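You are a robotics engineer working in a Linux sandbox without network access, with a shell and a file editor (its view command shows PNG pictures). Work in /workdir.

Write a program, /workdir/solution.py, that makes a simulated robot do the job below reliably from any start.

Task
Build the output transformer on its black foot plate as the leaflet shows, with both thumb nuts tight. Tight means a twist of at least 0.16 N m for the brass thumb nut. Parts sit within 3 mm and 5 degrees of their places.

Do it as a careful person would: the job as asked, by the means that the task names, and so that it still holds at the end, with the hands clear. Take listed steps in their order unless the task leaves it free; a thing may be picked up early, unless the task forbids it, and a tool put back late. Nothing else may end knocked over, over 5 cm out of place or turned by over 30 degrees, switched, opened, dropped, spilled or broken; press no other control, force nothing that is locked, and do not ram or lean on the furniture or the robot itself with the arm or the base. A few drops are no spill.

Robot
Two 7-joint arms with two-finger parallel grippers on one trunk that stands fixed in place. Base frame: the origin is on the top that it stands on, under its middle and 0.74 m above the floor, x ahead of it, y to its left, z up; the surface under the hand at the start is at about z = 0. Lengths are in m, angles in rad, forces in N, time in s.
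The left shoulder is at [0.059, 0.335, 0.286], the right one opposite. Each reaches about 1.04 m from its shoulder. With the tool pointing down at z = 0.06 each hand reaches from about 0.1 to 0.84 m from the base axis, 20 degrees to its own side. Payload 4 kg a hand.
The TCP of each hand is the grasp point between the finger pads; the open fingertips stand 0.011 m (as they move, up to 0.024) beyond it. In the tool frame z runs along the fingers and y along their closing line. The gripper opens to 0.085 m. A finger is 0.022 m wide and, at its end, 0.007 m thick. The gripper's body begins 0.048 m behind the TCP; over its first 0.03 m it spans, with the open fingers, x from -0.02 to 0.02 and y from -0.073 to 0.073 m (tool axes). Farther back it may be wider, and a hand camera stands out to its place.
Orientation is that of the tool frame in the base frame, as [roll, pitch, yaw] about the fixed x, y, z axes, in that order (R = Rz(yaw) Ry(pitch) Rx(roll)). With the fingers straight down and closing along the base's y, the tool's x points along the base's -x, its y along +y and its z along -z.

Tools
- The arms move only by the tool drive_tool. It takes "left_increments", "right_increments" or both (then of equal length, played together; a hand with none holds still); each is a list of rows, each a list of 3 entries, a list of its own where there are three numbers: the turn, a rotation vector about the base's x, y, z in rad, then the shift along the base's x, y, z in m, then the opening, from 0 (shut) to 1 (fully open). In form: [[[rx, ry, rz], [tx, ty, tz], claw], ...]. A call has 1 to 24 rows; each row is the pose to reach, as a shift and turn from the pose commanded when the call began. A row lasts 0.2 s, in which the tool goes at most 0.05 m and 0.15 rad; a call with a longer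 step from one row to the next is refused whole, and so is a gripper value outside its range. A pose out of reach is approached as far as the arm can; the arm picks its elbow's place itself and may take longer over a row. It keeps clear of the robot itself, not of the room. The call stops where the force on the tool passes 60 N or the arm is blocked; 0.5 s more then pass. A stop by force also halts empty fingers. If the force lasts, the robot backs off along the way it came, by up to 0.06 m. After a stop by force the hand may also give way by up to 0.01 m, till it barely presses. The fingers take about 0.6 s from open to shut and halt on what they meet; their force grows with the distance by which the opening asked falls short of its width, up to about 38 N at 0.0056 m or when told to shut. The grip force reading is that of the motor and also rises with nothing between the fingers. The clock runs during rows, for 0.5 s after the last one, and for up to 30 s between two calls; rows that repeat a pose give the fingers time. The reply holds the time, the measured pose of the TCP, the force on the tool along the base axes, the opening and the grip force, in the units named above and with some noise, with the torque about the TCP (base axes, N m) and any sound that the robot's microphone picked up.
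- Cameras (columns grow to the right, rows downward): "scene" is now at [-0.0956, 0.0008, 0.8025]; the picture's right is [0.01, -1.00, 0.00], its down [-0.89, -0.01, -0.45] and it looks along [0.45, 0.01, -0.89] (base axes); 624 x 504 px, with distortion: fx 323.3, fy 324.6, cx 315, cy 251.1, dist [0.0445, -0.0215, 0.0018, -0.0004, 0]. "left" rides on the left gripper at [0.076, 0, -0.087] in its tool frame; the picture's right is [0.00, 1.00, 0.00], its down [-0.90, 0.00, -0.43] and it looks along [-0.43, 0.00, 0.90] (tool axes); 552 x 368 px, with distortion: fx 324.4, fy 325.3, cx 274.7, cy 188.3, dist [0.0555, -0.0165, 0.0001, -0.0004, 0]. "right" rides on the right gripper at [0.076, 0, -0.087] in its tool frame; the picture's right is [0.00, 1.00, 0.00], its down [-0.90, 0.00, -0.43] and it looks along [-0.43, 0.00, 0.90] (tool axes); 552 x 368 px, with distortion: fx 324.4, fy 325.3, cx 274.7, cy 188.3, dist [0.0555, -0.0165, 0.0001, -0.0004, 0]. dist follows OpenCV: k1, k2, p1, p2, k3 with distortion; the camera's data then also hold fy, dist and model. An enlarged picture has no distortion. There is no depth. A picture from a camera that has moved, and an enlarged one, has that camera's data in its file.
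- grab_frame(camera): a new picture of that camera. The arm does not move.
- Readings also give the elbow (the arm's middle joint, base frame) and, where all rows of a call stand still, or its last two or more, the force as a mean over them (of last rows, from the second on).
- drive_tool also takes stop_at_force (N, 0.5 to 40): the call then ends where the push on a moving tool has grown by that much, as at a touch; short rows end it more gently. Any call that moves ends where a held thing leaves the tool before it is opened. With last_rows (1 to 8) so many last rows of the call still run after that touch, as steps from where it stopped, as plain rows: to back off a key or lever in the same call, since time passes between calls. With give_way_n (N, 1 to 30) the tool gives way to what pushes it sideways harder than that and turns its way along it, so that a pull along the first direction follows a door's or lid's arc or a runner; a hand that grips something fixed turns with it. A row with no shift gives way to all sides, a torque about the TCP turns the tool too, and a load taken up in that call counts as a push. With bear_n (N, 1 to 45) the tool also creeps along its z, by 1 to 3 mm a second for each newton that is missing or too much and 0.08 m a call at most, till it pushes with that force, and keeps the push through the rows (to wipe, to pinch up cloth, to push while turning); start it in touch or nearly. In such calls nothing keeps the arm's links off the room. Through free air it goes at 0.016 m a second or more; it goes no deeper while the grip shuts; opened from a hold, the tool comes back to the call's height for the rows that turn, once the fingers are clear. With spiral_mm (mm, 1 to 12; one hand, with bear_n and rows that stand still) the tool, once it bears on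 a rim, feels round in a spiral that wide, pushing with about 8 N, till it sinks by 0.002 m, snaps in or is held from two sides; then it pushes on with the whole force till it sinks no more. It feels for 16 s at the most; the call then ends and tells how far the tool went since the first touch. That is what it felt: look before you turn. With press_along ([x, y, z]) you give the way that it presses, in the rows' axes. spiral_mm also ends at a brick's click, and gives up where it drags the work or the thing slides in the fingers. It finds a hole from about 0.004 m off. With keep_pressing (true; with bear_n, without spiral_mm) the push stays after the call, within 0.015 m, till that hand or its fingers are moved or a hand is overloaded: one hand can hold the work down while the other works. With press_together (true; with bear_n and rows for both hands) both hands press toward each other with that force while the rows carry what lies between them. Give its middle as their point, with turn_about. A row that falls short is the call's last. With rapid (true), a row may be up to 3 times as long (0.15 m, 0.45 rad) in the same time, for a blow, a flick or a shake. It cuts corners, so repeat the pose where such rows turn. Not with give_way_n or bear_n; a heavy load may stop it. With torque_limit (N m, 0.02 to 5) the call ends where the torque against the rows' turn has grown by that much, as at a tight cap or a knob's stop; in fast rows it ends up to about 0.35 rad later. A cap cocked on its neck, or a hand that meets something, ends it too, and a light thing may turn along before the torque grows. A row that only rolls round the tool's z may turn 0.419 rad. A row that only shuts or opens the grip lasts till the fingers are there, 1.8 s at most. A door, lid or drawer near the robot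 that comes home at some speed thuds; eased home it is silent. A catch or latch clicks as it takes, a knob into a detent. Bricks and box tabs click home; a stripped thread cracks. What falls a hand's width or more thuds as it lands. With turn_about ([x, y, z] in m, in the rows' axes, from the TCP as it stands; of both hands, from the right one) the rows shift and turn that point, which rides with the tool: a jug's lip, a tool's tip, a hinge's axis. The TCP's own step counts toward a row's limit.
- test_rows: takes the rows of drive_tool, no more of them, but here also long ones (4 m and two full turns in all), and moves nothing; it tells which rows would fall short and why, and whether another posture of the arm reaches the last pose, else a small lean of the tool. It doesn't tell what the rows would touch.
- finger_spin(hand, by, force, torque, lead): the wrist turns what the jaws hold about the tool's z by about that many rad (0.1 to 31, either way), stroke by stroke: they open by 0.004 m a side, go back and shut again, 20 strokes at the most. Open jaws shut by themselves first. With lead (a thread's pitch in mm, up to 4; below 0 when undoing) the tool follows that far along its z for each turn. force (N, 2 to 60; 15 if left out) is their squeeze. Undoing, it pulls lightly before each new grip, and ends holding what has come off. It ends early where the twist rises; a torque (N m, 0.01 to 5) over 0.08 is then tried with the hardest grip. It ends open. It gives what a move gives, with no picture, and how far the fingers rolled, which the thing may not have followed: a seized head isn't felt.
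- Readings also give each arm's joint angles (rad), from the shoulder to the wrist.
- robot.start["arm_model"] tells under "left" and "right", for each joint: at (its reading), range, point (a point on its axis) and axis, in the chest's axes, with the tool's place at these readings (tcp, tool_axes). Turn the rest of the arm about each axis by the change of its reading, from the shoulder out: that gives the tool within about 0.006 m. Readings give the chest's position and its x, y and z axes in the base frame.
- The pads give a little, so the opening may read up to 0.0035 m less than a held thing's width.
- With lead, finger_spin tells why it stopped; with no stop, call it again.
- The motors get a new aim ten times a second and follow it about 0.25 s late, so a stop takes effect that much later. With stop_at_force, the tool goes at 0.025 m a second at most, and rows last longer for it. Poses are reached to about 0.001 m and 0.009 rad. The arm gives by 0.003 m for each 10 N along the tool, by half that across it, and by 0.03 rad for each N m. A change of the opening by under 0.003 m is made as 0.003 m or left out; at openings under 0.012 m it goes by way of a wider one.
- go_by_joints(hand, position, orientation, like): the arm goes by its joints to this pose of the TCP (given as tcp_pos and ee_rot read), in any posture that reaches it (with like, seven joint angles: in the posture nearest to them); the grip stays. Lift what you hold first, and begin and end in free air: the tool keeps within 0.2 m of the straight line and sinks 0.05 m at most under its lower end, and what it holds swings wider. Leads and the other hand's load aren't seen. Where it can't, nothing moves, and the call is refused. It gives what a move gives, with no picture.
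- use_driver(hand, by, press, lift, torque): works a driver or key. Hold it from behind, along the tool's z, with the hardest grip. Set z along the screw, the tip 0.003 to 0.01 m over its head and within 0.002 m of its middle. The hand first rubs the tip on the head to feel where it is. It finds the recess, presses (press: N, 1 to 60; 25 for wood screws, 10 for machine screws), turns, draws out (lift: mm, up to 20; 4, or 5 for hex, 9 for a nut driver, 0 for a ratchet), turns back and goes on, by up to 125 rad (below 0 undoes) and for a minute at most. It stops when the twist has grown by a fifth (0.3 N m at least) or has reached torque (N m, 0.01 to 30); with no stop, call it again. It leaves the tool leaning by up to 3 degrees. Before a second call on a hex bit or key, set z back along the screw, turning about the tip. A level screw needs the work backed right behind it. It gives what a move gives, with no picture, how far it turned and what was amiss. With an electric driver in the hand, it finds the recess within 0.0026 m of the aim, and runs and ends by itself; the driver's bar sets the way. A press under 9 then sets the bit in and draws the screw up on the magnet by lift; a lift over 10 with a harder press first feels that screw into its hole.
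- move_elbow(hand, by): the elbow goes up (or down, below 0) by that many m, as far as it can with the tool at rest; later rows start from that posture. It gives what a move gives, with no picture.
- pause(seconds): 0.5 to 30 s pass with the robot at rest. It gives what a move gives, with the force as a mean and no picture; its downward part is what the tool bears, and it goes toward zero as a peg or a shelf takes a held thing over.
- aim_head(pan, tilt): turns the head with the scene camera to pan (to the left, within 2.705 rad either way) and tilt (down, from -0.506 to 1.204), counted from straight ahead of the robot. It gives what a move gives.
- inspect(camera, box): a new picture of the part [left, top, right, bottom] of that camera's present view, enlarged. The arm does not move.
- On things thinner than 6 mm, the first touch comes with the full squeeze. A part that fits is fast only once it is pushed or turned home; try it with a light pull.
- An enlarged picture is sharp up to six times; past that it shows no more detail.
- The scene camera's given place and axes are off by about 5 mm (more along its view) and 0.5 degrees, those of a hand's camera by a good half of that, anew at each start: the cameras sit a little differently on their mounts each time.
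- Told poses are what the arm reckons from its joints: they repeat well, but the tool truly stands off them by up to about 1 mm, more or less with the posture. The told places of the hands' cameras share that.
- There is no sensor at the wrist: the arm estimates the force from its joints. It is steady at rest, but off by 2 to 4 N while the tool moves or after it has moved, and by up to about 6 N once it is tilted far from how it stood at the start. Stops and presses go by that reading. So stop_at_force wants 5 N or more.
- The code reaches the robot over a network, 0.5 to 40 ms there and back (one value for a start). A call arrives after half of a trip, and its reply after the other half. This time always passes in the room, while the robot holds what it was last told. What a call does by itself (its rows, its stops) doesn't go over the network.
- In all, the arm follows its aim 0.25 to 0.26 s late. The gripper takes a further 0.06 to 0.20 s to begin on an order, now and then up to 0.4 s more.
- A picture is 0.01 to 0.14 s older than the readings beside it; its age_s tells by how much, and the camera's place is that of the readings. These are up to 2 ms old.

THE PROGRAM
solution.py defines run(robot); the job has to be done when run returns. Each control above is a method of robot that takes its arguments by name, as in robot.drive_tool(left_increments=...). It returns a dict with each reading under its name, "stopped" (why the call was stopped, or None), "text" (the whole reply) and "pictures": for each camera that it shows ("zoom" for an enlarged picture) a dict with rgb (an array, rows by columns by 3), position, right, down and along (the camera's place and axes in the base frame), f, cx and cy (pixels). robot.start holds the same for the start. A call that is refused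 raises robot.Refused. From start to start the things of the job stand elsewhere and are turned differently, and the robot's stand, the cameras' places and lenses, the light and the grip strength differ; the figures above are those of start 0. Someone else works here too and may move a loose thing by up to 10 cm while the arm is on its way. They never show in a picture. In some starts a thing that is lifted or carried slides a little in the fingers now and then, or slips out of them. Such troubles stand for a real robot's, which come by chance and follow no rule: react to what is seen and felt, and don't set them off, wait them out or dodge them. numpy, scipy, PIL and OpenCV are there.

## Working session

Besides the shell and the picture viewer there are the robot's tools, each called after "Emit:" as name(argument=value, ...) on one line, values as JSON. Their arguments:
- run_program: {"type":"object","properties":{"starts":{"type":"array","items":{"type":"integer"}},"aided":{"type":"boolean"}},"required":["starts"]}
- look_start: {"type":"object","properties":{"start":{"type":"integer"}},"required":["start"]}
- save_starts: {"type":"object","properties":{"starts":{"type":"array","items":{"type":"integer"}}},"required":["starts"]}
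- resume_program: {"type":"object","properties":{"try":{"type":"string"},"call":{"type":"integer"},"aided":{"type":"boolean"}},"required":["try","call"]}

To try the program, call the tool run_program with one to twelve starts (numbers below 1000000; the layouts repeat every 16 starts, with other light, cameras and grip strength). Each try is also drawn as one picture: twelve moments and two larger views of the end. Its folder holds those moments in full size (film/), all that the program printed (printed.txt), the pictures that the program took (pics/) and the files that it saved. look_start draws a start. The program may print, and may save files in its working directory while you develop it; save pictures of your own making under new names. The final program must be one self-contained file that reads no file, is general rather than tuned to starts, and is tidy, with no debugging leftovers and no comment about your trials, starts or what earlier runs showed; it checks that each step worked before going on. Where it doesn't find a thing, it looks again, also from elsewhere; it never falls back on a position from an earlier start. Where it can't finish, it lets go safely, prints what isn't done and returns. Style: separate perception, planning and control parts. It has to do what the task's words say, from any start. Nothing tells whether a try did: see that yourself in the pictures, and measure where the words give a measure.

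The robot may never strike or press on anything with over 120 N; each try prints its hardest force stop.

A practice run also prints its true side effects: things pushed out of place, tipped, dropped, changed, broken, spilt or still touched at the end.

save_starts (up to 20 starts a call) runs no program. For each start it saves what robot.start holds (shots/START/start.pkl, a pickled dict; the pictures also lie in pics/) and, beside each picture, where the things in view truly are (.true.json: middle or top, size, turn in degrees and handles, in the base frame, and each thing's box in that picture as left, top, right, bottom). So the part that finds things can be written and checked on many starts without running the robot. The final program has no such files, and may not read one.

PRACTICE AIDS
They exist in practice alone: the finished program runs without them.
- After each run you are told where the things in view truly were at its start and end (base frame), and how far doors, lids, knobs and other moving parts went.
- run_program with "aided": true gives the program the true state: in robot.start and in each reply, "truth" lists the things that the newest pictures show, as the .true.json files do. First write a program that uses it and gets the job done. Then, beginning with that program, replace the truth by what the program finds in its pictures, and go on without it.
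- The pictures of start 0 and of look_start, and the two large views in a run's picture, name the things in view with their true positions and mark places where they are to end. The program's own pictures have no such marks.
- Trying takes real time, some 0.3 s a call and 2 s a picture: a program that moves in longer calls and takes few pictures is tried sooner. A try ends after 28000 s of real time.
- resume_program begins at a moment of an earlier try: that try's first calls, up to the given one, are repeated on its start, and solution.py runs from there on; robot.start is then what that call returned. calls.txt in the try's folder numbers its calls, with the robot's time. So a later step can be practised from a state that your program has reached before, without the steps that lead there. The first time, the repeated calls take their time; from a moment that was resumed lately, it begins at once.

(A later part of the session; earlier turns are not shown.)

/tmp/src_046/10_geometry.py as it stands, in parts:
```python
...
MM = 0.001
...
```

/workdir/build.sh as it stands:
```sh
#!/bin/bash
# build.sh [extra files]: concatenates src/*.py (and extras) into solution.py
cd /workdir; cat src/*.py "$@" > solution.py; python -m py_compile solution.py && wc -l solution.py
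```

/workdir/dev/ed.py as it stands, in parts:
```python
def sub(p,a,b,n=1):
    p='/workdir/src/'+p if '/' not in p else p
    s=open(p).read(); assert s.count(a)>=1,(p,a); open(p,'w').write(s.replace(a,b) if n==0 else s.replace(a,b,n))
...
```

Emit:
run_program(starts=[65,66,67,68,69,70,71,72])

```text
start 65: the program ran to its end; ended at 126 s after 73 calls; force stops 0; side effects: none; picture: runs/047_start65/film.png
truly, at the start (base frame, m): three-legged core middle [0.249, 0.181, 0.037], turned 142.0 degrees; insulating washer middle [0.275, -0.267, 0.024], turned -90.0 degrees; red coil middle [0.344, 0.349, 0.006], turned -16.0 degrees; insulating washer middle [0.36, -0.267, 0.024], turned -90.0 degrees; yellow coil middle [0.352, 0.151, 0.015], turned 9.0 degrees; insulating washer middle [0.445, -0.267, 0.024], turned -90.0 degrees; red coil middle [0.472, 0.212, 0.015], turned -168.0 degrees; core bar middle [0.105, 0.197, 0.007], turned 49.0 degrees; steel clamp middle [0.435, 0.085, 0.022], turned -90.0 degrees; ceramic spacer middle [0.312, -0.36, 0.008], turned -15.0 degrees; ceramic spacer middle [0.245, -0.16, 0.017], turned 47.0 degrees; brown terminal board middle [0.435, -0.095, 0.028], turned -90.0 degrees; brass thumb nut middle [0.291, -0.126, 0.016], turned 12.0 degrees; brass thumb nut middle [0.212, 0.069, 0.011], turned -160.0 degrees; transformer leaflet middle [0.624, 0.03, 0.133], turned -90.0 degrees; transformer kit board middle [0.36, -0.005, 0.012], turned -90.0 degrees
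truly, at the end (base frame, m): three-legged core middle [0.249, 0.181, 0.037], turned 142.0 degrees; insulating washer middle [0.275, -0.267, 0.024], turned -90.0 degrees; red coil middle [0.344, 0.349, 0.006], turned -16.0 degrees; insulating washer middle [0.36, -0.267, 0.024], turned -90.0 degrees; yellow coil middle [0.352, 0.151, 0.015], turned 9.0 degrees; insulating washer middle [0.445, -0.267, 0.024], turned -90.0 degrees; red coil middle [0.472, 0.212, 0.015], turned -168.0 degrees; core bar middle [0.105, 0.197, 0.007], turned 49.0 degrees; steel clamp middle [0.435, 0.085, 0.022], turned -90.0 degrees; ceramic spacer middle [0.312, -0.36, 0.008], turned -15.0 degrees; ceramic spacer middle [0.245, -0.16, 0.017], turned 47.0 degrees; brown terminal board middle [0.435, -0.095, 0.028], turned -90.0 degrees; brass thumb nut middle [0.291, -0.126, 0.016], turned 12.0 degrees; brass thumb nut middle [0.212, 0.069, 0.011], turned -160.0 degrees
Not finished (can't multiply sequence by non-int of type 'numpy.bool')
real 131 s, 246 MB

start 66: the program ran to its end; ended at 172 s after 99 calls; force stops 0; side effects: none; picture: runs/047_start66/film.png
truly, at the start (base frame, m): three-legged core middle [0.353, 0.342, 0.033], turned -46.0 degrees; insulating washer middle [0.275, -0.267, 0.024], turned -90.0 degrees; red coil middle [0.41, 0.205, 0.015], turned 94.0 degrees; insulating washer middle [0.36, -0.267, 0.024], turned -90.0 degrees; yellow coil middle [0.441, 0.335, 0.01], turned 69.0 degrees; insulating washer middle [0.445, -0.267, 0.024], turned -90.0 degrees; red coil middle [0.324, 0.17, 0.015], turned -12.0 degrees; core bar middle [0.21, 0.118, 0.014], turned -1.0 degrees; steel clamp middle [0.435, 0.085, 0.022], turned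 -90.0 degrees; brown terminal board middle [0.435, -0.095, 0.028], turned -90.0 degrees; brass thumb nut middle [0.488, 0.103, 0.016], turned -44.0 degrees; brass thumb nut middle [0.327, -0.164, 0.016], turned -105.0 degrees; black foot plate middle [0.3, -0.005, 0.063], turned -90.0 degrees; transformer kit board middle [0.36, -0.005, 0.012], turned -90.0 degrees; transformer leaflet middle [0.645, 0.01, 0.133], turned -91.0 degrees; steel thumb nut middle [0.245, 0.533, 0.119], turned -90.0 degrees
truly, at the end (base frame, m): three-legged core middle [0.353, 0.342, 0.033], turned -46.0 degrees; insulating washer middle [0.275, -0.267, 0.024], turned -90.0 degrees; red coil middle [0.41, 0.205, 0.015], turned 94.0 degrees; insulating washer middle [0.36, -0.267, 0.024], turned -90.0 degrees; yellow coil middle [0.441, 0.335, 0.01], turned 69.0 degrees; insulating washer middle [0.445, -0.267, 0.024], turned -90.0 degrees; red coil middle [0.324, 0.17, 0.015], turned -12.0 degrees; core bar middle [0.21, 0.118, 0.014], turned -1.0 degrees; steel clamp middle [0.435, 0.085, 0.022], turned -90.0 degrees; brown terminal board middle [0.435, -0.095, 0.028], turned -90.0 degrees; brass thumb nut middle [0.488, 0.103, 0.016], turned -44.0 degrees; brass thumb nut middle [0.327, -0.164, 0.016], turned -105.0 degrees
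Not finished (can't multiply sequence by non-int of type 'numpy.bool')
real 181 s, 250 MB

start 67: the program ran to its end; ended at 128 s after 65 calls; force stops 0; side effects: none; picture: runs/047_start67/film.png
truly, at the start (base frame, m): three-legged core middle [0.371, 0.543, 0.033], turned 121.0 degrees; insulating washer middle [0.275, -0.067, 0.024], turned -90.0 degrees; red coil middle [0.275, 0.461, 0.015], turned -90.0 degrees; insulating washer middle [0.36, -0.067, 0.024], turned -90.0 degrees; yellow coil middle [0.419, 0.412, 0.015], turned -90.0 degrees; insulating washer middle [0.445, -0.067, 0.024], turned -90.0 degrees; red coil middle [0.202, 0.448, 0.011], turned 81.0 degrees; core bar middle [0.317, 0.375, 0.016], turned 103.0 degrees; steel clamp middle [0.435, 0.285, 0.022], turned -90.0 degrees; ceramic spacer middle [0.17, 0.266, 0.008], turned -155.0 degrees; ceramic spacer middle [0.167, -0.029, 0.008], turned -175.0 degrees; brown terminal board middle [0.435, 0.105, 0.028], turned -90.0 degrees; brass thumb nut middle [0.327, -0.148, 0.007], turned 108.0 degrees; brass thumb nut middle [0.215, -0.143, 0.007], turned 79.0 degrees; steel thumb nut middle [0.245, 0.733, 0.119], turned -90.0 degrees; power supply leaflet middle [0.579, 0.795, 0.133], turned -90.0 degrees
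truly, at the end (base frame, m): three-legged core middle [0.371, 0.543, 0.033], turned 121.0 degrees; insulating washer middle [0.275, -0.067, 0.024], turned -90.0 degrees; red coil middle [0.275, 0.461, 0.015], turned -90.0 degrees; insulating washer middle [0.36, -0.067, 0.024], turned -90.0 degrees; yellow coil middle [0.419, 0.412, 0.015], turned -90.0 degrees; insulating washer middle [0.445, -0.067, 0.024], turned -90.0 degrees; red coil middle [0.202, 0.448, 0.011], turned 81.0 degrees; core bar middle [0.317, 0.375, 0.016], turned 103.0 degrees; steel clamp middle [0.435, 0.285, 0.022], turned -90.0 degrees; ceramic spacer middle [0.17, 0.266, 0.008], turned -155.0 degrees; brown terminal board middle [0.435, 0.105, 0.028], turned -90.0 degrees; brass thumb nut middle [0.327, -0.148, 0.007], turned 108.0 degrees; brass thumb nut middle [0.215, -0.143, 0.007], turned 79.0 degrees
Not finished (can't multiply sequence by non-int of type 'numpy.bool')
real 151 s, 253 MB

start 68: the program ran to its end; ended at 142 s after 74 calls; force stops 0; side effects: none; picture: runs/047_start68/film.png
truly, at the start (base frame, m): three-legged core middle [0.226, 0.21, 0.037], turned 109.0 degrees; insulating washer middle [0.275, -0.067, 0.024], turned -90.0 degrees; insulating washer middle [0.36, -0.067, 0.024], turned -90.0 degrees; yellow coil middle [0.333, 0.5, 0.015], turned -72.0 degrees; insulating washer middle [0.445, -0.067, 0.024], turned -90.0 degrees; red coil middle [0.266, 0.343, 0.015], turned -28.0 degrees; core bar middle [0.47, 0.523, 0.007], turned 6.0 degrees; steel clamp middle [0.435, 0.285, 0.022], turned -90.0 degrees; ceramic spacer middle [0.481, -0.158, 0.008], turned 138.0 degrees; ceramic spacer middle [0.15, -0.046,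 0.008], turned 140.0 degrees; brown terminal board middle [0.435, 0.105, 0.028], turned -90.0 degrees; brass thumb nut middle [0.425, -0.006, 0.016], turned -78.0 degrees; brass thumb nut middle [0.376, -0.009, 0.016], turned -5.0 degrees; transformer leaflet middle [0.621, 0.223, 0.133], turned -91.0 degrees; power supply leaflet middle [0.578, 0.795, 0.133], turned -90.0 degrees; yellow duster middle [0.295, -0.256, 0.018], its own corners [[0.342, -0.23, 0.001], [0.383, -0.307, 0.012], [0.207, -0.263, 0.001], [0.188, -0.182, 0.002]], 24% lying open
truly, at the end (base frame, m): three-legged core middle [0.226, 0.21, 0.037], turned 109.0 degrees; insulating washer middle [0.275, -0.067, 0.024], turned -90.0 degrees; insulating washer middle [0.36, -0.067, 0.024], turned -90.0 degrees; yellow coil middle [0.333, 0.5, 0.015], turned -72.0 degrees; insulating washer middle [0.445, -0.067, 0.024], turned -90.0 degrees; red coil middle [0.266, 0.343, 0.015], turned -28.0 degrees; core bar middle [0.47, 0.523, 0.007], turned 6.0 degrees; steel clamp middle [0.435, 0.285, 0.022], turned -90.0 degrees; ceramic spacer middle [0.481, -0.158, 0.008], turned 138.0 degrees; ceramic spacer middle [0.15, -0.046, 0.008], turned 140.0 degrees; brown terminal board middle [0.435, 0.105, 0.028], turned -90.0 degrees; brass thumb nut middle [0.425, -0.006, 0.016], turned -78.0 degrees; brass thumb nut middle [0.376, -0.009, 0.016], turned -5.0 degrees
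Not finished (can't multiply sequence by non-int of type 'numpy.bool')
real 157 s, 263 MB

start 69: the program ran to its end; ended at 140 s after 83 calls; force stops 0; side effects: none; picture: runs/047_start69/film.png
truly, at the start (base frame, m): three-legged core middle [0.142, 0.07, 0.028], turned 27.0 degrees; insulating washer middle [0.275, -0.267, 0.024], turned -90.0 degrees; red coil middle [0.206, 0.259, 0.012], turned 16.0 degrees; insulating washer middle [0.36, -0.267, 0.024], turned -90.0 degrees; yellow coil middle [0.354, 0.138, 0.015], turned 45.0 degrees; insulating washer middle [0.445, -0.267, 0.024], turned -90.0 degrees; red coil middle [0.442, 0.215, 0.015], turned 97.0 degrees; core bar middle [0.465, 0.317, 0.014], turned 59.0 degrees; steel clamp middle [0.435, 0.085, 0.022], turned -90.0 degrees; ceramic spacer middle [0.241, 0.144, 0.017], turned -155.0 degrees; ceramic spacer middle [0.36, 0.072, 0.017], turned 75.0 degrees; brown terminal board middle [0.435, -0.095, 0.028], turned -90.0 degrees; brass thumb nut middle [0.357, -0.164, 0.016], turned 127.0 degrees; brass thumb nut middle [0.144, -0.164, 0.007], turned 156.0 degrees; transformer leaflet middle [0.64, -0.048, 0.133], turned -88.0 degrees; transformer kit board middle [0.36, -0.005, 0.012], turned -90.0 degrees
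truly, at the end (base frame, m): three-legged core middle [0.142, 0.07, 0.028], turned 27.0 degrees; insulating washer middle [0.275, -0.267, 0.024], turned -90.0 degrees; red coil middle [0.206, 0.259, 0.012], turned 16.0 degrees; insulating washer middle [0.36, -0.267, 0.024], turned -90.0 degrees; yellow coil middle [0.354, 0.138, 0.015], turned 45.0 degrees; insulating washer middle [0.445, -0.267, 0.024], turned -90.0 degrees; red coil middle [0.442, 0.215, 0.015], turned 97.0 degrees; core bar middle [0.465, 0.317, 0.014], turned 59.0 degrees; steel clamp middle [0.435, 0.085, 0.022], turned -90.0 degrees; ceramic spacer middle [0.241, 0.144, 0.017], turned -155.0 degrees; ceramic spacer middle [0.36, 0.072, 0.017], turned 75.0 degrees; brown terminal board middle [0.435, -0.095, 0.028], turned -90.0 degrees; brass thumb nut middle [0.357, -0.164, 0.016], turned 127.0 degrees; brass thumb nut middle [0.144, -0.164, 0.007], turned 156.0 degrees
Not finished (can't multiply sequence by non-int of type 'numpy.bool')
real 131 s, 258 MB

start 70: the program ran to its end; ended at 129 s after 61 calls; force stops 0; side effects: none; picture: runs/047_start70/film.png
truly, at the start (base frame, m): three-legged core middle [0.186, -0.008, 0.033], turned -132.0 degrees; insulating washer middle [0.275, -0.167, 0.024], turned -90.0 degrees; red coil middle [0.251, 0.368, 0.015], turned 111.0 degrees; insulating washer middle [0.36, -0.167, 0.024], turned -90.0 degrees; yellow coil middle [0.402, 0.422, 0.011], turned -101.0 degrees; insulating washer middle [0.445, -0.167, 0.024], turned -90.0 degrees; red coil middle [0.475, 0.359, 0.015], turned -111.0 degrees; core bar middle [0.496, 0.255, 0.016], turned 75.0 degrees; steel clamp middle [0.435, 0.185, 0.022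], turned -90.0 degrees; ceramic spacer middle [0.299, -0.253, 0.008], turned -169.0 degrees; ceramic spacer middle [0.56, -0.176, 0.008], turned -82.0 degrees; brown terminal board middle [0.435, 0.005, 0.028], turned -90.0 degrees; brass thumb nut middle [0.493, -0.074, 0.016], turned 128.0 degrees; brass thumb nut middle [0.169, 0.169, 0.007], turned 175.0 degrees; transformer kit board middle [0.36, 0.095, 0.012], turned -90.0 degrees; black foot plate middle [0.3, 0.095, 0.063], turned -90.0 degrees
truly, at the end (base frame, m): three-legged core middle [0.186, -0.008, 0.033], turned -132.0 degrees; insulating washer middle [0.275, -0.167, 0.024], turned -90.0 degrees; red coil middle [0.251, 0.368, 0.015], turned 111.0 degrees; insulating washer middle [0.36, -0.167, 0.024], turned -90.0 degrees; yellow coil middle [0.402, 0.422, 0.011], turned -101.0 degrees; insulating washer middle [0.445, -0.167, 0.024], turned -90.0 degrees; red coil middle [0.475, 0.359, 0.015], turned -111.0 degrees; core bar middle [0.496, 0.255, 0.016], turned 75.0 degrees; steel clamp middle [0.435, 0.185, 0.022], turned -90.0 degrees; ceramic spacer middle [0.299, -0.253, 0.008], turned -169.0 degrees; ceramic spacer middle [0.56, -0.176, 0.008], turned -82.0 degrees; brown terminal board middle [0.435, 0.005, 0.028], turned -90.0 degrees; brass thumb nut middle [0.493, -0.074, 0.016], turned 128.0 degrees; brass thumb nut middle [0.169, 0.169, 0.007], turned 175.0 degrees
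Not finished (can't multiply sequence by non-int of type 'numpy.bool')
real 165 s, 263 MB

start 71: the program ran to its end; ended at 160 s after 76 calls; force stops 0; side effects: none; picture: runs/047_start71/film.png
truly, at the start (base frame, m): three-legged core middle [0.132, 0.068, 0.012], turned 92.0 degrees; insulating washer middle [0.225, -0.117, 0.024], turned -90.0 degrees; red coil middle [0.155, 0.235, 0.011], turned 91.0 degrees; insulating washer middle [0.31, -0.117, 0.024], turned -90.0 degrees; yellow coil middle [0.26, 0.395, 0.015], turned 26.0 degrees; insulating washer middle [0.395, -0.117, 0.024], turned -90.0 degrees; red coil middle [0.321, 0.499, 0.006], turned -50.0 degrees; core bar middle [0.441, 0.407, 0.016], turned 136.0 degrees; steel clamp middle [0.385, 0.235, 0.022], turned -90.0 degrees; ceramic spacer middle [0.215, 0.242, 0.017], turned 164.0 degrees; ceramic spacer middle [0.423, -0.2, 0.008], turned -122.0 degrees; brown terminal board middle [0.385, 0.055, 0.028], turned -90.0 degrees; brass thumb nut middle [0.176, 0.156, 0.016], turned 18.0 degrees; brass thumb nut middle [0.436, -0.025, 0.016], turned 22.0 degrees; transformer kit board middle [0.31, 0.145, 0.012], turned -90.0 degrees; power supply leaflet middle [0.528, 0.745, 0.133], turned -90.0 degrees
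truly, at the end (base frame, m): three-legged core middle [0.132, 0.068, 0.012], turned 92.0 degrees; insulating washer middle [0.225, -0.117, 0.024], turned -90.0 degrees; red coil middle [0.155, 0.235, 0.011], turned 91.0 degrees; insulating washer middle [0.31, -0.117, 0.024], turned -90.0 degrees; yellow coil middle [0.26, 0.395, 0.015], turned 26.0 degrees; insulating washer middle [0.395, -0.117, 0.024], turned -90.0 degrees; red coil middle [0.321, 0.499, 0.006], turned -50.0 degrees; core bar middle [0.441, 0.407, 0.016], turned 136.0 degrees; steel clamp middle [0.385, 0.235, 0.022], turned -90.0 degrees; ceramic spacer middle [0.215, 0.242, 0.017], turned 164.0 degrees; ceramic spacer middle [0.423, -0.2, 0.008], turned -122.0 degrees; brown terminal board middle [0.385, 0.055, 0.028], turned -90.0 degrees; brass thumb nut middle [0.176, 0.156, 0.016], turned 18.0 degrees; brass thumb nut middle [0.436, -0.025, 0.016], turned 22.0 degrees
Not finished (can't multiply sequence by non-int of type 'numpy.bool')
real 181 s, 273 MB

start 72: the program ran to its end; ended at 213 s after 99 calls; force stops 0; side effects: none; picture: runs/047_start72/film.png
truly, at the start (base frame, m): three-legged core middle [0.219, 0.433, 0.037], turned -149.0 degrees; insulating washer middle [0.225, -0.067, 0.024], turned -90.0 degrees; insulating washer middle [0.31, -0.067, 0.024], turned -90.0 degrees; yellow coil middle [0.459, 0.477, 0.012], turned -92.0 degrees; insulating washer middle [0.395, -0.067, 0.024], turned -90.0 degrees; red coil middle [0.343, 0.547, 0.006], turned 64.0 degrees; core bar middle [0.463, 0.329, 0.011], turned -90.0 degrees; steel clamp middle [0.385, 0.285, 0.022], turned -90.0 degrees; ceramic spacer middle [0.38, -0.126,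 0.007], turned -180.0 degrees; ceramic spacer middle [0.457, 0.163, 0.008], turned -84.0 degrees; brown terminal board middle [0.385, 0.105, 0.028], turned -90.0 degrees; brass thumb nut middle [0.219, 0.083, 0.016], turned -122.0 degrees; brass thumb nut middle [0.342, 0.269, 0.016], turned 79.0 degrees; transformer kit board middle [0.31, 0.195, 0.012], turned -90.0 degrees; transformer leaflet middle [0.586, 0.189, 0.133], turned -91.0 degrees; black foot plate middle [0.25, 0.195, 0.063], turned -90.0 degrees
truly, at the end (base frame, m): three-legged core middle [0.219, 0.433, 0.037], turned -149.0 degrees; insulating washer middle [0.225, -0.067, 0.024], turned -90.0 degrees; red coil middle [0.175, 0.519, 0.012], turned 67.0 degrees; insulating washer middle [0.31, -0.067, 0.024], turned -90.0 degrees; yellow coil middle [0.459, 0.477, 0.012], turned -92.0 degrees; insulating washer middle [0.395, -0.067, 0.024], turned -90.0 degrees; red coil middle [0.343, 0.547, 0.006], turned 64.0 degrees; core bar middle [0.463, 0.329, 0.011], turned -90.0 degrees; steel clamp middle [0.385, 0.285, 0.022], turned -90.0 degrees; ceramic spacer middle [0.457, 0.163, 0.008], turned -84.0 degrees; brown terminal board middle [0.385, 0.105, 0.028], turned -90.0 degrees; brass thumb nut middle [0.219, 0.083, 0.016], turned -122.0 degrees; brass thumb nut middle [0.342, 0.269, 0.016], turned 79.0 degrees
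Not finished (can't multiply sequence by non-int of type 'numpy.bool')
real 230 s, 263 MB
```

```bash
cd /workdir && diff -ru /tmp/src_046 src; tail -20 runs/047_start65/log.txt
```

```text
diff -ru /tmp/src_046/30_vision.py src/30_vision.py
--- /tmp/src_046/30_vision.py	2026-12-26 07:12:44.718064555 +0000
+++ src/30_vision.py	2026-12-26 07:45:41.287160593 +0000
@@ -51,6 +51,11 @@
     def eye(self):
         return self.camera[:3, 3]
 
+    @property
+    def correction(self):
+        """How the camera truly sits, relative to its told place."""
+        return inverse(self.told) @ self.camera
+
     def relative_to(self, T):
         """The same picture, with all places reckoned in the frame T."""
         view, back = copy.copy(self), inverse(T)
diff -ru /tmp/src_046/35_world.py src/35_world.py
--- /tmp/src_046/35_world.py	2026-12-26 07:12:44.718044565 +0000
+++ src/35_world.py	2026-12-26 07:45:41.290204493 +0000
@@ -33,7 +33,7 @@
         self.board = self.foot = self.clutter = None
         self.surfaces, self.furniture = [self.table], [self.mast]
         self.leaflets, self.stands, self.loose, self.built = [], [], [], []
-        self.lost_at = []  # where parts have gone missing since the last search
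+        self.lost_at = []  # where parts have gone missing, or something unknown was met, since the last search
         self.decoys = []   # parts that weren't to be had where they were seen
 
     def furnish(self, board, leaflets):
diff -ru /tmp/src_046/37_survey.py src/37_survey.py
--- /tmp/src_046/37_survey.py	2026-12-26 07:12:44.718113995 +0000
+++ src/37_survey.py	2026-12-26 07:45:41.288582393 +0000
@@ -11,7 +11,21 @@
     places = grid(np.arange(0.2, 0.56, 0.07), np.arange(-0.35, 0.36, 0.07), np.arange(-0.3, 0.31, 0.05) - math.pi / 2)
     fit = locate(BOARD, [pose([x, y, 0], rot(EZ * a)) for x, y, a in places], [view],
                  spread(0.02, 0.006, 0.01, 0.05), 0.04, 0.006, 10, 0.003)
-    return on_table(fit.T) if fit is not None and fit.quality > 0.5 else None
+    return on_table(refit_board(on_table(fit.T), [view], 3 * MM)) if fit is not None and fit.quality > 0.5 else None
+
+
+def refit_board(T, views, finest):
+    """The board's pose near T. Its upper and lower edges are easily confused, so several beginnings are tried."""
+    shifts = grid((0, -2.7, 2.7), (0, -2.7, 2.7), [0]) * finest
+    fits = [refine(BOARD, shifted(T, shift), views, spread(4, 3, 2, 3.3) * finest, 4 * finest, finest) for shift in shifts]
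+    return max(fits, key=lambda fit: fit.quality).T
+
+
+def align(views, board, finest):
+    """Set the camera of some views right by the board, whose place is given."""
+    shift = board @ inverse(refit_board(board, views, finest))
+    for view in views:
+        view.camera = shift @ view.camera
 
 
 def find_leaflets(view, board):
@@ -117,10 +131,13 @@
 
 
 def forget_moved(views, world):
-    """Drop those loose parts from the world that the views ought to show and don't."""
+    """Drop those loose parts from the world that the views ought to show and don't, and follow those that were nudged."""
     for part in list(world.loose):
         shown = [view.without(world.blockers(part)) for view in views if view.frames(view.project(part.T[:3, 3]), 20)]
         view = max(shown, key=lambda view: share_shown(part.shape, part.T, view), default=None)
         if view is not None and share_shown(part.shape, part.T, view) > 0.8:
-            if follow(part.kind, part.T, [view], world, 0.008, 0) is None:
+            fit = follow(part.kind, part.T, [view], world, 0.008, 0)
+            if fit is None or taken(Part(part.kind, fit.T), [other for other in world.loose if other is not part], 0.5):
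                 world.loose.remove(part)
+            elif fit.merit > SURE and norm((fit.T - part.T)[:2, 3]) > 5 * MM:
+                part.T = fit.T
diff -ru /tmp/src_046/50_arm.py src/50_arm.py
--- /tmp/src_046/50_arm.py	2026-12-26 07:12:44.718098325 +0000
+++ src/50_arm.py	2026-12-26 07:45:41.289442033 +0000
@@ -124,6 +124,17 @@
         self.claw = min(1.0, opening / FULL_OPENING)
         self.drive([np.zeros(6)])
 
+    def close_on(self, width):
+        """Shut the jaws; returns whether they hold something that wide.
+
+        Wide jaws reach farther as they shut, and would strike the bench if the part were gone; so they feel for it first.
+        """
+        for opening in [width - 7 * MM] * (width > 30 * MM) + [0.0]:
+            self.set_jaws(opening)
+            if not -4 * MM < self.opening - width < 2 * MM:
+                return False
+        return True
+
     def look(self, points, margin, blockers):
         """An enlarged view of the points, with the fingers among what may hide them."""
         tool = self.tool
diff -ru /tmp/src_046/55_pilot.py src/55_pilot.py
--- /tmp/src_046/55_pilot.py	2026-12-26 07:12:44.718128125 +0000
+++ src/55_pilot.py	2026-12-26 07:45:41.288415773 +0000
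@@ -100,10 +100,13 @@
 
     def __init__(self, pilot):
         self.pilot, self.link, self.world = pilot, pilot.link, pilot.world
-        self.correction = np.eye(4)
 
-    def head_view(self):
-        return View(self.link.call("grab_frame", camera="scene")["pictures"]["scene"], self.correction)
+    def head_view(self, board=None):
+        """The head's wide view, set right by the board if its place is given."""
+        view = View(self.link.call("grab_frame", camera="scene")["pictures"]["scene"])
+        if board is not None:
+            align([view], board, 3 * MM)
+        return view
 
     def find_bench(self):
         """Find the kit board, the leaflets and the foot plate, and learn how each camera truly sits."""
@@ -116,7 +119,7 @@
             self.link.call("aim_head", pan=0.5 * math.atan2(board[1, 3], 0.4), tilt=min(tilt + 0.05, 1.2))
             wide = self.furnish(board)
             close = self.link.enlarge("scene", wide, apply(board @ FOOT_POCKET, FOOT.corners), 0.03)
-            foot = find_foot(View(close, self.correction), board @ FOOT_POCKET, 0.025)
+            foot = find_foot(View(close, wide.correction), board @ FOOT_POCKET, 0.025)
             if foot is not None and world.leaflets:
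                 break
         else:
@@ -130,17 +133,9 @@
         self.pilot.park_both()
         self.furnish(world.foot.T @ inverse(FOOT_POCKET))
 
-    def align_head(self, views, board, finest):
-        """Set the head's camera right by views of the board, given its place."""
-        shift = board @ inverse(refine(BOARD, board, views, BENCH, 5 * finest, finest).T)
-        for view in views:
-            view.camera = shift @ view.camera
-        self.correction = inverse(views[0].told) @ views[0].camera
-
     def furnish(self, board):
         """Note the board's place and that of the furniture round it; returns the head's view."""
-        wide = self.head_view()
-        self.align_head([wide], board, 3 * MM)
+        wide = self.head_view(board)
         self.world.furnish(board, find_leaflets(wide, board) or [leaflet.T for leaflet in self.world.leaflets])
         return wide
 
@@ -154,8 +149,8 @@
             tool = self.pilot.planner.vantage(arm, middle, distance, outward + yaw + np.array([0, -0.3, 0.3]), [lean])
             if tool is not None and len(sightings) < 5:
                 self.pilot.travel(arm, tool)
-                view = self.pilot.look(arm, apply(foot.T, FOOT.corners), 0.008, foot)
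-                fit = find_foot(view, foot.T, 0.02)
+                view = self.pilot.look(arm, apply(foot.T, FOOT.corners), 0.012, foot)
+                fit = find_foot(view, foot.T, 0.028)
                 if fit is not None:
                     sightings.append((view, fit))
         if len(sightings) < 3:
@@ -170,9 +165,9 @@
     def from_head(self, tiles):
         """Enlarged views of tiles of the bench, each with its windows, taken with both arms drawn back."""
         self.pilot.park_both()
-        wide = self.head_view()
-        views = [View(self.link.enlarge("scene", wide, tile.corners, 0.05), self.correction) for tile in tiles]
-        self.align_head(views, self.world.board.T, 1.2 * MM)
+        wide = self.head_view(self.world.board.T)
+        views = [View(self.link.enlarge("scene", wide, tile.corners, 0.05), wide.correction) for tile in tiles]
+        align(views, self.world.board.T, 1.2 * MM)
         return [(view, tile.split(3, 2)) for view, tile in zip(views, tiles)]
 
     def from_hand(self, tile):
diff -ru /tmp/src_046/60_builder.py src/60_builder.py
--- /tmp/src_046/60_builder.py	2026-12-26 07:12:44.718008795 +0000
+++ src/60_builder.py	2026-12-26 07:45:41.290059423 +0000
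@@ -7,6 +7,7 @@
 TOUCH = 7  # N
 SHALLOW_BITE = 3.8 * MM  # with less than this, the fingertips are set down on the surface before they close
 LONGEST_ROLL = 10 * MM   # drawn farther in one go, a round part runs out from under the fingertips
+MOST_FAILED_GRIPS = 4    # after that many, a part is drawn to another place
 
 
 @contextlib.contextmanager
@@ -39,7 +40,7 @@
             if grip is None:
                 self.world.keep_from_leaflets(NARROW_BERTH)
                 grip = self.planner.choose_grip(part, seat)
-            if grip is None:
+            if grip is None or len(part.failed_grips) >= MOST_FAILED_GRIPS:
                 self.drag(part, seat)
                 continue
             views, arm, planned = views if grip.arm is arm else [], grip.arm, part.T
@@ -62,6 +63,7 @@
 
     def drag(self, part, seat):
         """Press the shut fingers on a part that can't be gripped, and draw it to where it can."""
+        part.failed_grips = []
         drag = self.planner.choose_drag(part, seat)
         if drag is None:
             self.scout.forget(part)
@@ -98,12 +100,12 @@
         arm.move(backed_off(tool, 0.03), 0.08)
         if arm.glide(tool, 0.025, stop_at_force=TOUCH + 2) and norm(difference(tool, arm.tool)[:3]) > 2 * MM:
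             arm.glide(ready)
+            self.world.lost_at.append(part.T[:3, 3])
             raise Setback(f"the fingers met something over the {kind.name}")
         if not kind.turned and bite(part, tool, grip.width) < SHALLOW_BITE:
             arm.set_jaws(grip.width + 4 * MM)
             arm.glide(backed_off(tool, -5 * MM), 0.005, stop_at_force=TOUCH)
-        arm.set_jaws(0)
-        if not -4 * MM < arm.opening - grip.width < 2 * MM:
+        if not arm.close_on(grip.width):
             arm.set_jaws(max(grip.opening, arm.opening + RELEASE))
             arm.glide(ready)
             raise Setback(f"the jaws didn't close on the {kind.name}")
@@ -148,8 +150,7 @@
             taking = opposite_grip(giver.tool @ part.T, giver.tool, width)
             taker.move(backed_off(taking, 0.03), 0.08)
             taker.glide(taking, 0.025, stop_at_force=TOUCH + 2)
-            taker.set_jaws(0)
-            if not -4 * MM < taker.opening - width < 2 * MM:
+            if not taker.close_on(width):
                 raise Setback(f"the {taker.side} hand hasn't got hold of the {part.kind.name}")
             part.T = inverse(taker.tool) @ giver.tool @ part.T
             giver.load, taker.load, taker.load_width = None, part, width
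  File "solution.py", line 2376, in build
    self.advance(step) if step else self.fasten()
    ~~~~~~~~~~~~^^^^^^
  File "solution.py", line 2685, in g
    return f(self, *a)
  File "solution.py", line 2401, in advance
    arm = self.handler.take(part, seat)
  File "solution.py", line 2130, in take
    self.grasp(arm, part, tool, grip)
    ~~~~~~~~~~^^^^^^^^^^^^^^^^^^^^^^^
  File "solution.py", line 2183, in grasp
    if not arm.close_on(grip.width):
           ~~~~~~~~~~~~^^^^^^^^^^^^
  File "solution.py", line 1789, in close_on
    for opening in [width - 7 * MM] * (width > 30 * MM) + [0.0]:
                   ~~~~~~~~~~~~~~~~~^~~~~~~~~~~~~~~~~~~
TypeError: can't multiply sequence by non-int of type 'numpy.bool'

 120.0 Not finished (can't multiply sequence by non-int of type 'numpy.bool')
 126.4 real 131 s, 246 MB
```

```bash
cd /workdir && python - <<'E'
exec(open('dev/ed.py').read())
sub('src/50_arm.py','for opening in [width - 7 * MM] * (width > 30 * MM) + [0.0]:','for opening in (width - 7 * MM, 0.0) if width > 30 * MM else (0.0,):')
E
cat src/50_arm.py; sed -n 1,175p src/60_builder.py
```

```text
# ======================================================================================
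# Control: the robot's arms and cameras
# ======================================================================================

ROW_TIME, MOST_ROWS = 0.2, 24
LONGEST_SWING = np.array([1.1, 1.5, 1.5, 1.5, 1.5, 1.5, 2.6])


class Setback(Exception):
    """Something went wrong that another attempt may put right."""


class Link:
    """The robot and its latest readings."""

    def __init__(self, robot):
        self.robot, self.readings = robot, robot.start

    def call(self, name, **arguments):
        try:
            reply = getattr(self.robot, name)(**arguments)
        except self.robot.Refused as refusal:
            raise Setback(f"{name} was refused: {refusal}") from refusal
        if "left_tcp_pos" in reply:
            self.readings = reply
        return reply

    def enlarge(self, camera, wide, points, margin):
        """A picture of that part of a camera's wide view which holds the points."""
        pixels = wide.project(points)
        middle = (pixels.min(axis=0) + pixels.max(axis=0)) / 2
        extent = np.ptp(pixels, axis=0) + 2 * margin * wide.scale(points.mean(axis=0))
        half = np.clip((extent / wide.size).max(), 1 / 6, 1) * wide.size / 2
        middle = np.clip(middle, half, wide.size - half)
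        box = np.round(np.r_[middle - half, middle + half]).astype(int).tolist()
        return self.call("inspect", camera=camera, box=box)["pictures"]["zoom"]


class Arm:
    """One arm with its hand and camera."""

    def __init__(self, link, side):
        self.link, self.side = link, side
        start = link.robot.start
        self.chain = Chain(start["arm_model"][side], pose(start["chest position"], np.array(start["chest axes"]).T))
        self.correction, self.offset = np.eye(4), np.zeros(3)  # of its camera on the mount, and of its told positions
        self.wide = View(start["pictures"][side])
        self.mount = inverse(self.tool) @ self.wide.camera
        self.claw, self.load, self.load_width, self.parked = 1.0, None, 0.0, False
        self.parking = np.array([0.1 * self.chain.axes[0, 2], -0.2, 0, 1.45, 0, 1.2, 0])
        tool, points, _ = self.chain.forward(self.parking)
        self.parked_points = np.vstack([np.linspace(a, b, 6) for a, b in
                                        itertools.pairwise([points[1], points[3], points[5], tool[:3, 3]])])

    def reading(self, name):
        return self.link.readings[f"{self.side}_{name}"]

    @property
    def tool(self):
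        return pose(self.reading("tcp_pos") + self.offset, Rotation.from_euler("xyz", self.reading("ee_rot")).as_matrix())

    @property
    def joints(self):
        return np.array(self.reading("joint angles"))

    @property
    def opening(self):
        return self.reading("grip_width")

    @property
    def lost_load(self):
        return self.load is not None and self.opening < self.load_width - 5 * MM

    def drive(self, steps, **options):
        """Play steps (shift and turn from where the call begins); returns why it stopped, if it did."""
        rows = [[step[3:].tolist(), step[:3].tolist(), self.claw] for step in steps]
        self.parked = False
        return self.link.call("drive_tool", **{f"{self.side}_increments": rows}, **options)["stopped"]

    def glide(self, target, speed=0.16, **options):
        """Go in a straight line, easing in and out; returns why it stopped short, if it did."""
        step = difference(target, self.tool)
        count = max(1, math.ceil(max(norm(step[:3]) / speed, norm(step[3:]) / 0.4) / ROW_TIME))
        paces = np.ones(count) if options or count < 3 else np.r_[0.5, np.ones(count - 1), 0.5]
        shares, count = np.r_[0, np.cumsum(paces)] / paces.sum(), len(paces)
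        for first in range(0, count, MOST_ROWS):
            stopped = self.drive([step * (s - shares[first]) for s in shares[first + 1:first + 1 + MOST_ROWS]], **options)
            if stopped:
                return stopped
        return None

    def move(self, target, speed=0.16):
        """Glide through free air."""
        for _ in range(2):
            stopped = self.glide(target, speed)
            if stopped:
                raise Setback(f"the {self.side} arm stopped short: {stopped}")
            if norm(difference(target, self.tool)[:3]) < 4 * MM:
                return
        raise Setback(f"the {self.side} arm doesn't reach its goal")

    def swing_to(self, joints, tool=None, halvings=2):
        """Go by the joints, in stages where the way is long or is refused in one go."""
        T = self.chain.forward(joints)[0] if tool is None else shifted(tool, -self.offset)
        self.parked = False
        if (np.abs(joints - self.joints) < LONGEST_SWING).all():
            try:
                stopped = self.link.call("go_by_joints", hand=self.side, position=T[:3, 3].tolist(), like=joints.tolist(),
                                         orientation=Rotation.from_matrix(T[:3, :3]).as_euler("xyz").tolist())["stopped"]
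            except Setback:
                if not halvings:
                    raise
                halvings -= 1
            else:
                if stopped:
                    raise Setback(f"the {self.side} arm stopped short: {stopped}")
                return
        self.swing_to((self.joints + joints) / 2, None, halvings)
        self.swing_to(joints, tool, halvings)

    def set_jaws(self, opening):
        self.claw = min(1.0, opening / FULL_OPENING)
        self.drive([np.zeros(6)])

    def close_on(self, width):
        """Shut the jaws; returns whether they hold something that wide.

        Wide jaws reach farther as they shut, and would strike the bench if the part were gone; so they feel for it first.
        """
        for opening in (width - 7 * MM, 0.0) if width > 30 * MM else (0.0,):
            self.set_jaws(opening)
            if not -4 * MM < self.opening - width < 2 * MM:
                return False
        return True

    def look(self, points, margin, blockers):
        """An enlarged view of the points, with the fingers among what may hide them."""
        tool = self.tool
        self.wide.camera = tool @ self.mount @ self.correction
        picture = self.link.enlarge(self.side, self.wide, np.atleast_2d(points), margin)
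        view = View(picture, self.correction, [*blockers, (fingers(max(0.0, self.opening - PAD_GIVE)), tool)])
        view.camera = shifted(view.camera, self.offset)
        return view


# ======================================================================================
# Control: handling one part
# ======================================================================================

TOUCH = 7  # N
SHALLOW_BITE = 3.8 * MM  # with less than this, the fingertips are set down on the surface before they close
LONGEST_ROLL = 10 * MM   # drawn farther in one go, a round part runs out from under the fingertips
MOST_FAILED_GRIPS = 4    # after that many, a part is drawn to another place


@contextlib.contextmanager
def shunning(part, grip):
    """After a setback the part is looked at anew, and another grip is preferred."""
    try:
        yield
    except Setback:
        part.doubtful = True
        part.failed_grips.append(grip)
        raise


class Handler:
    """Takes parts up, keeps track of how they sit in the hand, and puts them down."""

    def __init__(self, pilot, scout):
        self.pilot, self.scout, self.planner, self.world = pilot, scout, pilot.planner, pilot.world

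    def take(self, part, seat):
        """Close in on a part, looking at it on the way, and lift it; returns the arm that holds it."""
        views, arm, misses = [], None, 0
        self.world.keep_from_leaflets(WIDE_BERTH)
        for _ in range(8):
            grip = None if part.doubtful else self.planner.choose_grip(part, seat, arm if views else None)
            if grip is None:
                if not self.scout.pin_down(part):
                    raise Setback(f"the {part.kind.name} isn't where it was seen")
                grip, views = self.planner.choose_grip(part, seat), []
            if grip is None:
                self.world.keep_from_leaflets(NARROW_BERTH)
                grip = self.planner.choose_grip(part, seat)
            if grip is None or len(part.failed_grips) >= MOST_FAILED_GRIPS:
                self.drag(part, seat)
                continue
            views, arm, planned = views if grip.arm is arm else [], grip.arm, part.T
            near = bool(views)
            with shunning(part, grip):
                self.get_ready(grip, near, misses)
                views = self.scout.sight(arm, part, views[:2], may_be_hidden=near)
                tool = part.T @ inverse(planned) @ grip.tool
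                if (near and len(views) > 1 and norm(difference(part.T, planned) * [1, 1, 1, 0.04, 0.04, 0.04]) < 4 * MM
                        and self.planner.hand_clear(tool, grip.opening, part, extra=-0.5 * MM)
                        and self.planner.hand_clear(shifted(tool, EZ * 0.4 * MM), grip.width, part, extra=-0.5 * MM)):
                    self.grasp(arm, part, tool, grip)
                    return arm
            misses += not views
            if misses == 2:
                self.scout.forget(part)
                raise Setback(f"the {part.kind.name} isn't where it was seen")
        part.doubtful = True
        raise Setback(f"the {part.kind.name} can't be pinned down")

    def drag(self, part, seat):
        """Press the shut fingers on a part that can't be gripped, and draw it to where it can."""
        part.failed_grips = []
        drag = self.planner.choose_drag(part, seat)
        if drag is None:
            self.scout.forget(part)
            raise Setback(f"there is no way to grip the {part.kind.name}")
        arm, step = drag.arm, difference(drag.goal, part.T)
        if part.kind.rolls(part.T):
            step *= LONGEST_ROLL / max(LONGEST_ROLL, norm(np.cross(step[:3], part.T[:3, 2])))
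        self.pilot.travel(arm, aloft(drag.tool, 0))
        arm.set_jaws(0)
        part.doubtful = True
        arm.move(shifted(drag.tool, EZ * 0.015), 0.08)
        if arm.glide(shifted(drag.tool, EZ * -0.012), 0.012, stop_at_force=TOUCH):
            arm.drive([np.r_[step[:2] * share, 0, 0, 0, 0] for share in np.linspace(0, 1, MOST_ROWS)],
                      bear_n=TOUCH + 3, press_along=[0, 0, -1])
            part.T = nudged(part.T, step)
        arm.glide(shifted(arm.tool, EZ * 0.02), 0.05)
        self.pilot.rise(arm)

    def get_ready(self, grip, near, misses):
        """Bring the hand to where it looks at a part: just behind the grip, or else higher up and to one side."""
        arm, ready = grip.arm, backed_off(grip.tool, READY)
        if near:
            if not self.planner.hand_clear(ready, arm.opening):
                arm.set_jaws(grip.opening)
            self.pilot.approach(arm, ready)
        else:
            bearing = misses * self.planner.random.uniform(0.5, 1.5) * math.pi
            self.pilot.travel(arm, self.planner.aside(arm, aloft(ready, FULL_OPENING), bearing))
            arm.set_jaws(FULL_OPENING)

    def grasp(self, arm, part, tool, grip):
        kind, ready = part.kind, arm.tool
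        arm.claw = grip.opening / FULL_OPENING
        arm.move(backed_off(tool, 0.03), 0.08)
        if arm.glide(tool, 0.025, stop_at_force=TOUCH + 2) and norm(difference(tool, arm.tool)[:3]) > 2 * MM:
            arm.glide(ready)
            self.world.lost_at.append(part.T[:3, 3])
            raise Setback(f"the fingers met something over the {kind.name}")
        if not kind.turned and bite(part, tool, grip.width) < SHALLOW_BITE:
            arm.set_jaws(grip.width + 4 * MM)
            arm.glide(backed_off(tool, -5 * MM), 0.005, stop_at_force=TOUCH)
        if not arm.close_on(grip.width):
            arm.set_jaws(max(grip.opening, arm.opening + RELEASE))
            arm.glide(ready)
            raise Setback(f"the jaws didn't close on the {kind.name}")
        self.world.loose.remove(part)
        part.T = inverse(arm.tool) @ part.T
        part.T[1, 3] = 0
        arm.load, arm.load_width, part.failed_grips = part, grip.width, []
        arm.move(shifted(arm.tool, EZ * 0.02), 0.05)
        self.pilot.rise(arm)
        self.check_load(arm)

    def check_load(self, arm):
        """Measure how the held part sits in the hand."""
        part = arm.load
        if arm.lost_load:
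            raise Setback(f"the {part.kind.name} has slipped out")
        view = arm.look(apply(arm.tool @ part.T, part.shape.corners), 0.008, self.world.blockers())
        fit = find_in_hand(part.kind, part.T, [view.relative_to(arm.tool)])
        if fit.quality < 0.45:
            raise Setback(f"the {part.kind.name} isn't seen in the hand")
        part.T = part.kind.nearest(fit.T, part.T)

    def let_go(self, arm):
        part, arm.load = arm.load, None
        part.T = arm.tool @ part.T
        arm.set_jaws(arm.load_width + RELEASE)
        arm.move(shifted(arm.tool, EZ * 0.02), 0.05)
        self.pilot.rise(arm)

    def turn_over(self, giver):
        """Pass a plate that is held upside down to the other hand, which takes it from the opposite side."""
        taker, part, width = self.planner.other(giver), giver.load, giver.load_width
        giving = self.planner.meeting(giver)
        if giving is None:
            raise Setback(f"there is no room to turn the {part.kind.name} over")
        self.pilot.travel(giver, backed_off(giving, APART))
        self.pilot.take_route(taker, backed_off(opposite_grip(giving @ part.T, giving, width), APART))
        taker.set_jaws(width + 2 * RELEASE)
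        try:
            giver.move(giving)
            self.check_load(giver)
            taking = opposite_grip(giver.tool @ part.T, giver.tool, width)
            taker.move(backed_off(taking, 0.03), 0.08)
            taker.glide(taking, 0.025, stop_at_force=TOUCH + 2)
            if not taker.close_on(width):
                raise Setback(f"the {taker.side} hand hasn't got hold of the {part.kind.name}")
            part.T = inverse(taker.tool) @ giver.tool @ part.T
            giver.load, taker.load, taker.load_width = None, part, width
        finally:
            for arm in sorted((giver, taker), key=lambda arm: arm.load is part):
                if arm.load is None:
                    arm.set_jaws(FULL_OPENING)
                arm.glide(backed_off(arm.tool, APART), 0.08)
        self.check_load(taker)

    def lay_down(self, arm, seat):
        """Put the held part on a free spot, as near to upright as the grip allows."""
        part = arm.load
        placing = self.planner.way_station(arm, seat)
        if placing is None:
            raise Setback(f"there is no place to lay the {part.kind.name} down")
        self.pilot.approach(arm, shifted(placing.T, EZ * 0.04) @ inverse(part.T))
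        low = shifted(placing.T, EZ * (placing.drop - 0.5 * MM)) @ inverse(part.T)
        if not arm.glide(shifted(low, EZ * 0.008), 0.025, stop_at_force=TOUCH):
            arm.glide(low, 0.01, stop_at_force=TOUCH)
        self.world.loose.append(part)
        self.let_go(arm)
```

```bash
cd /workdir && ./build.sh dev/hook.py dev/drop2.py && python -m py_compile solution.py && (python -m pyflakes solution.py 2>/dev/null | head)
```

```text
2741 solution.py
```

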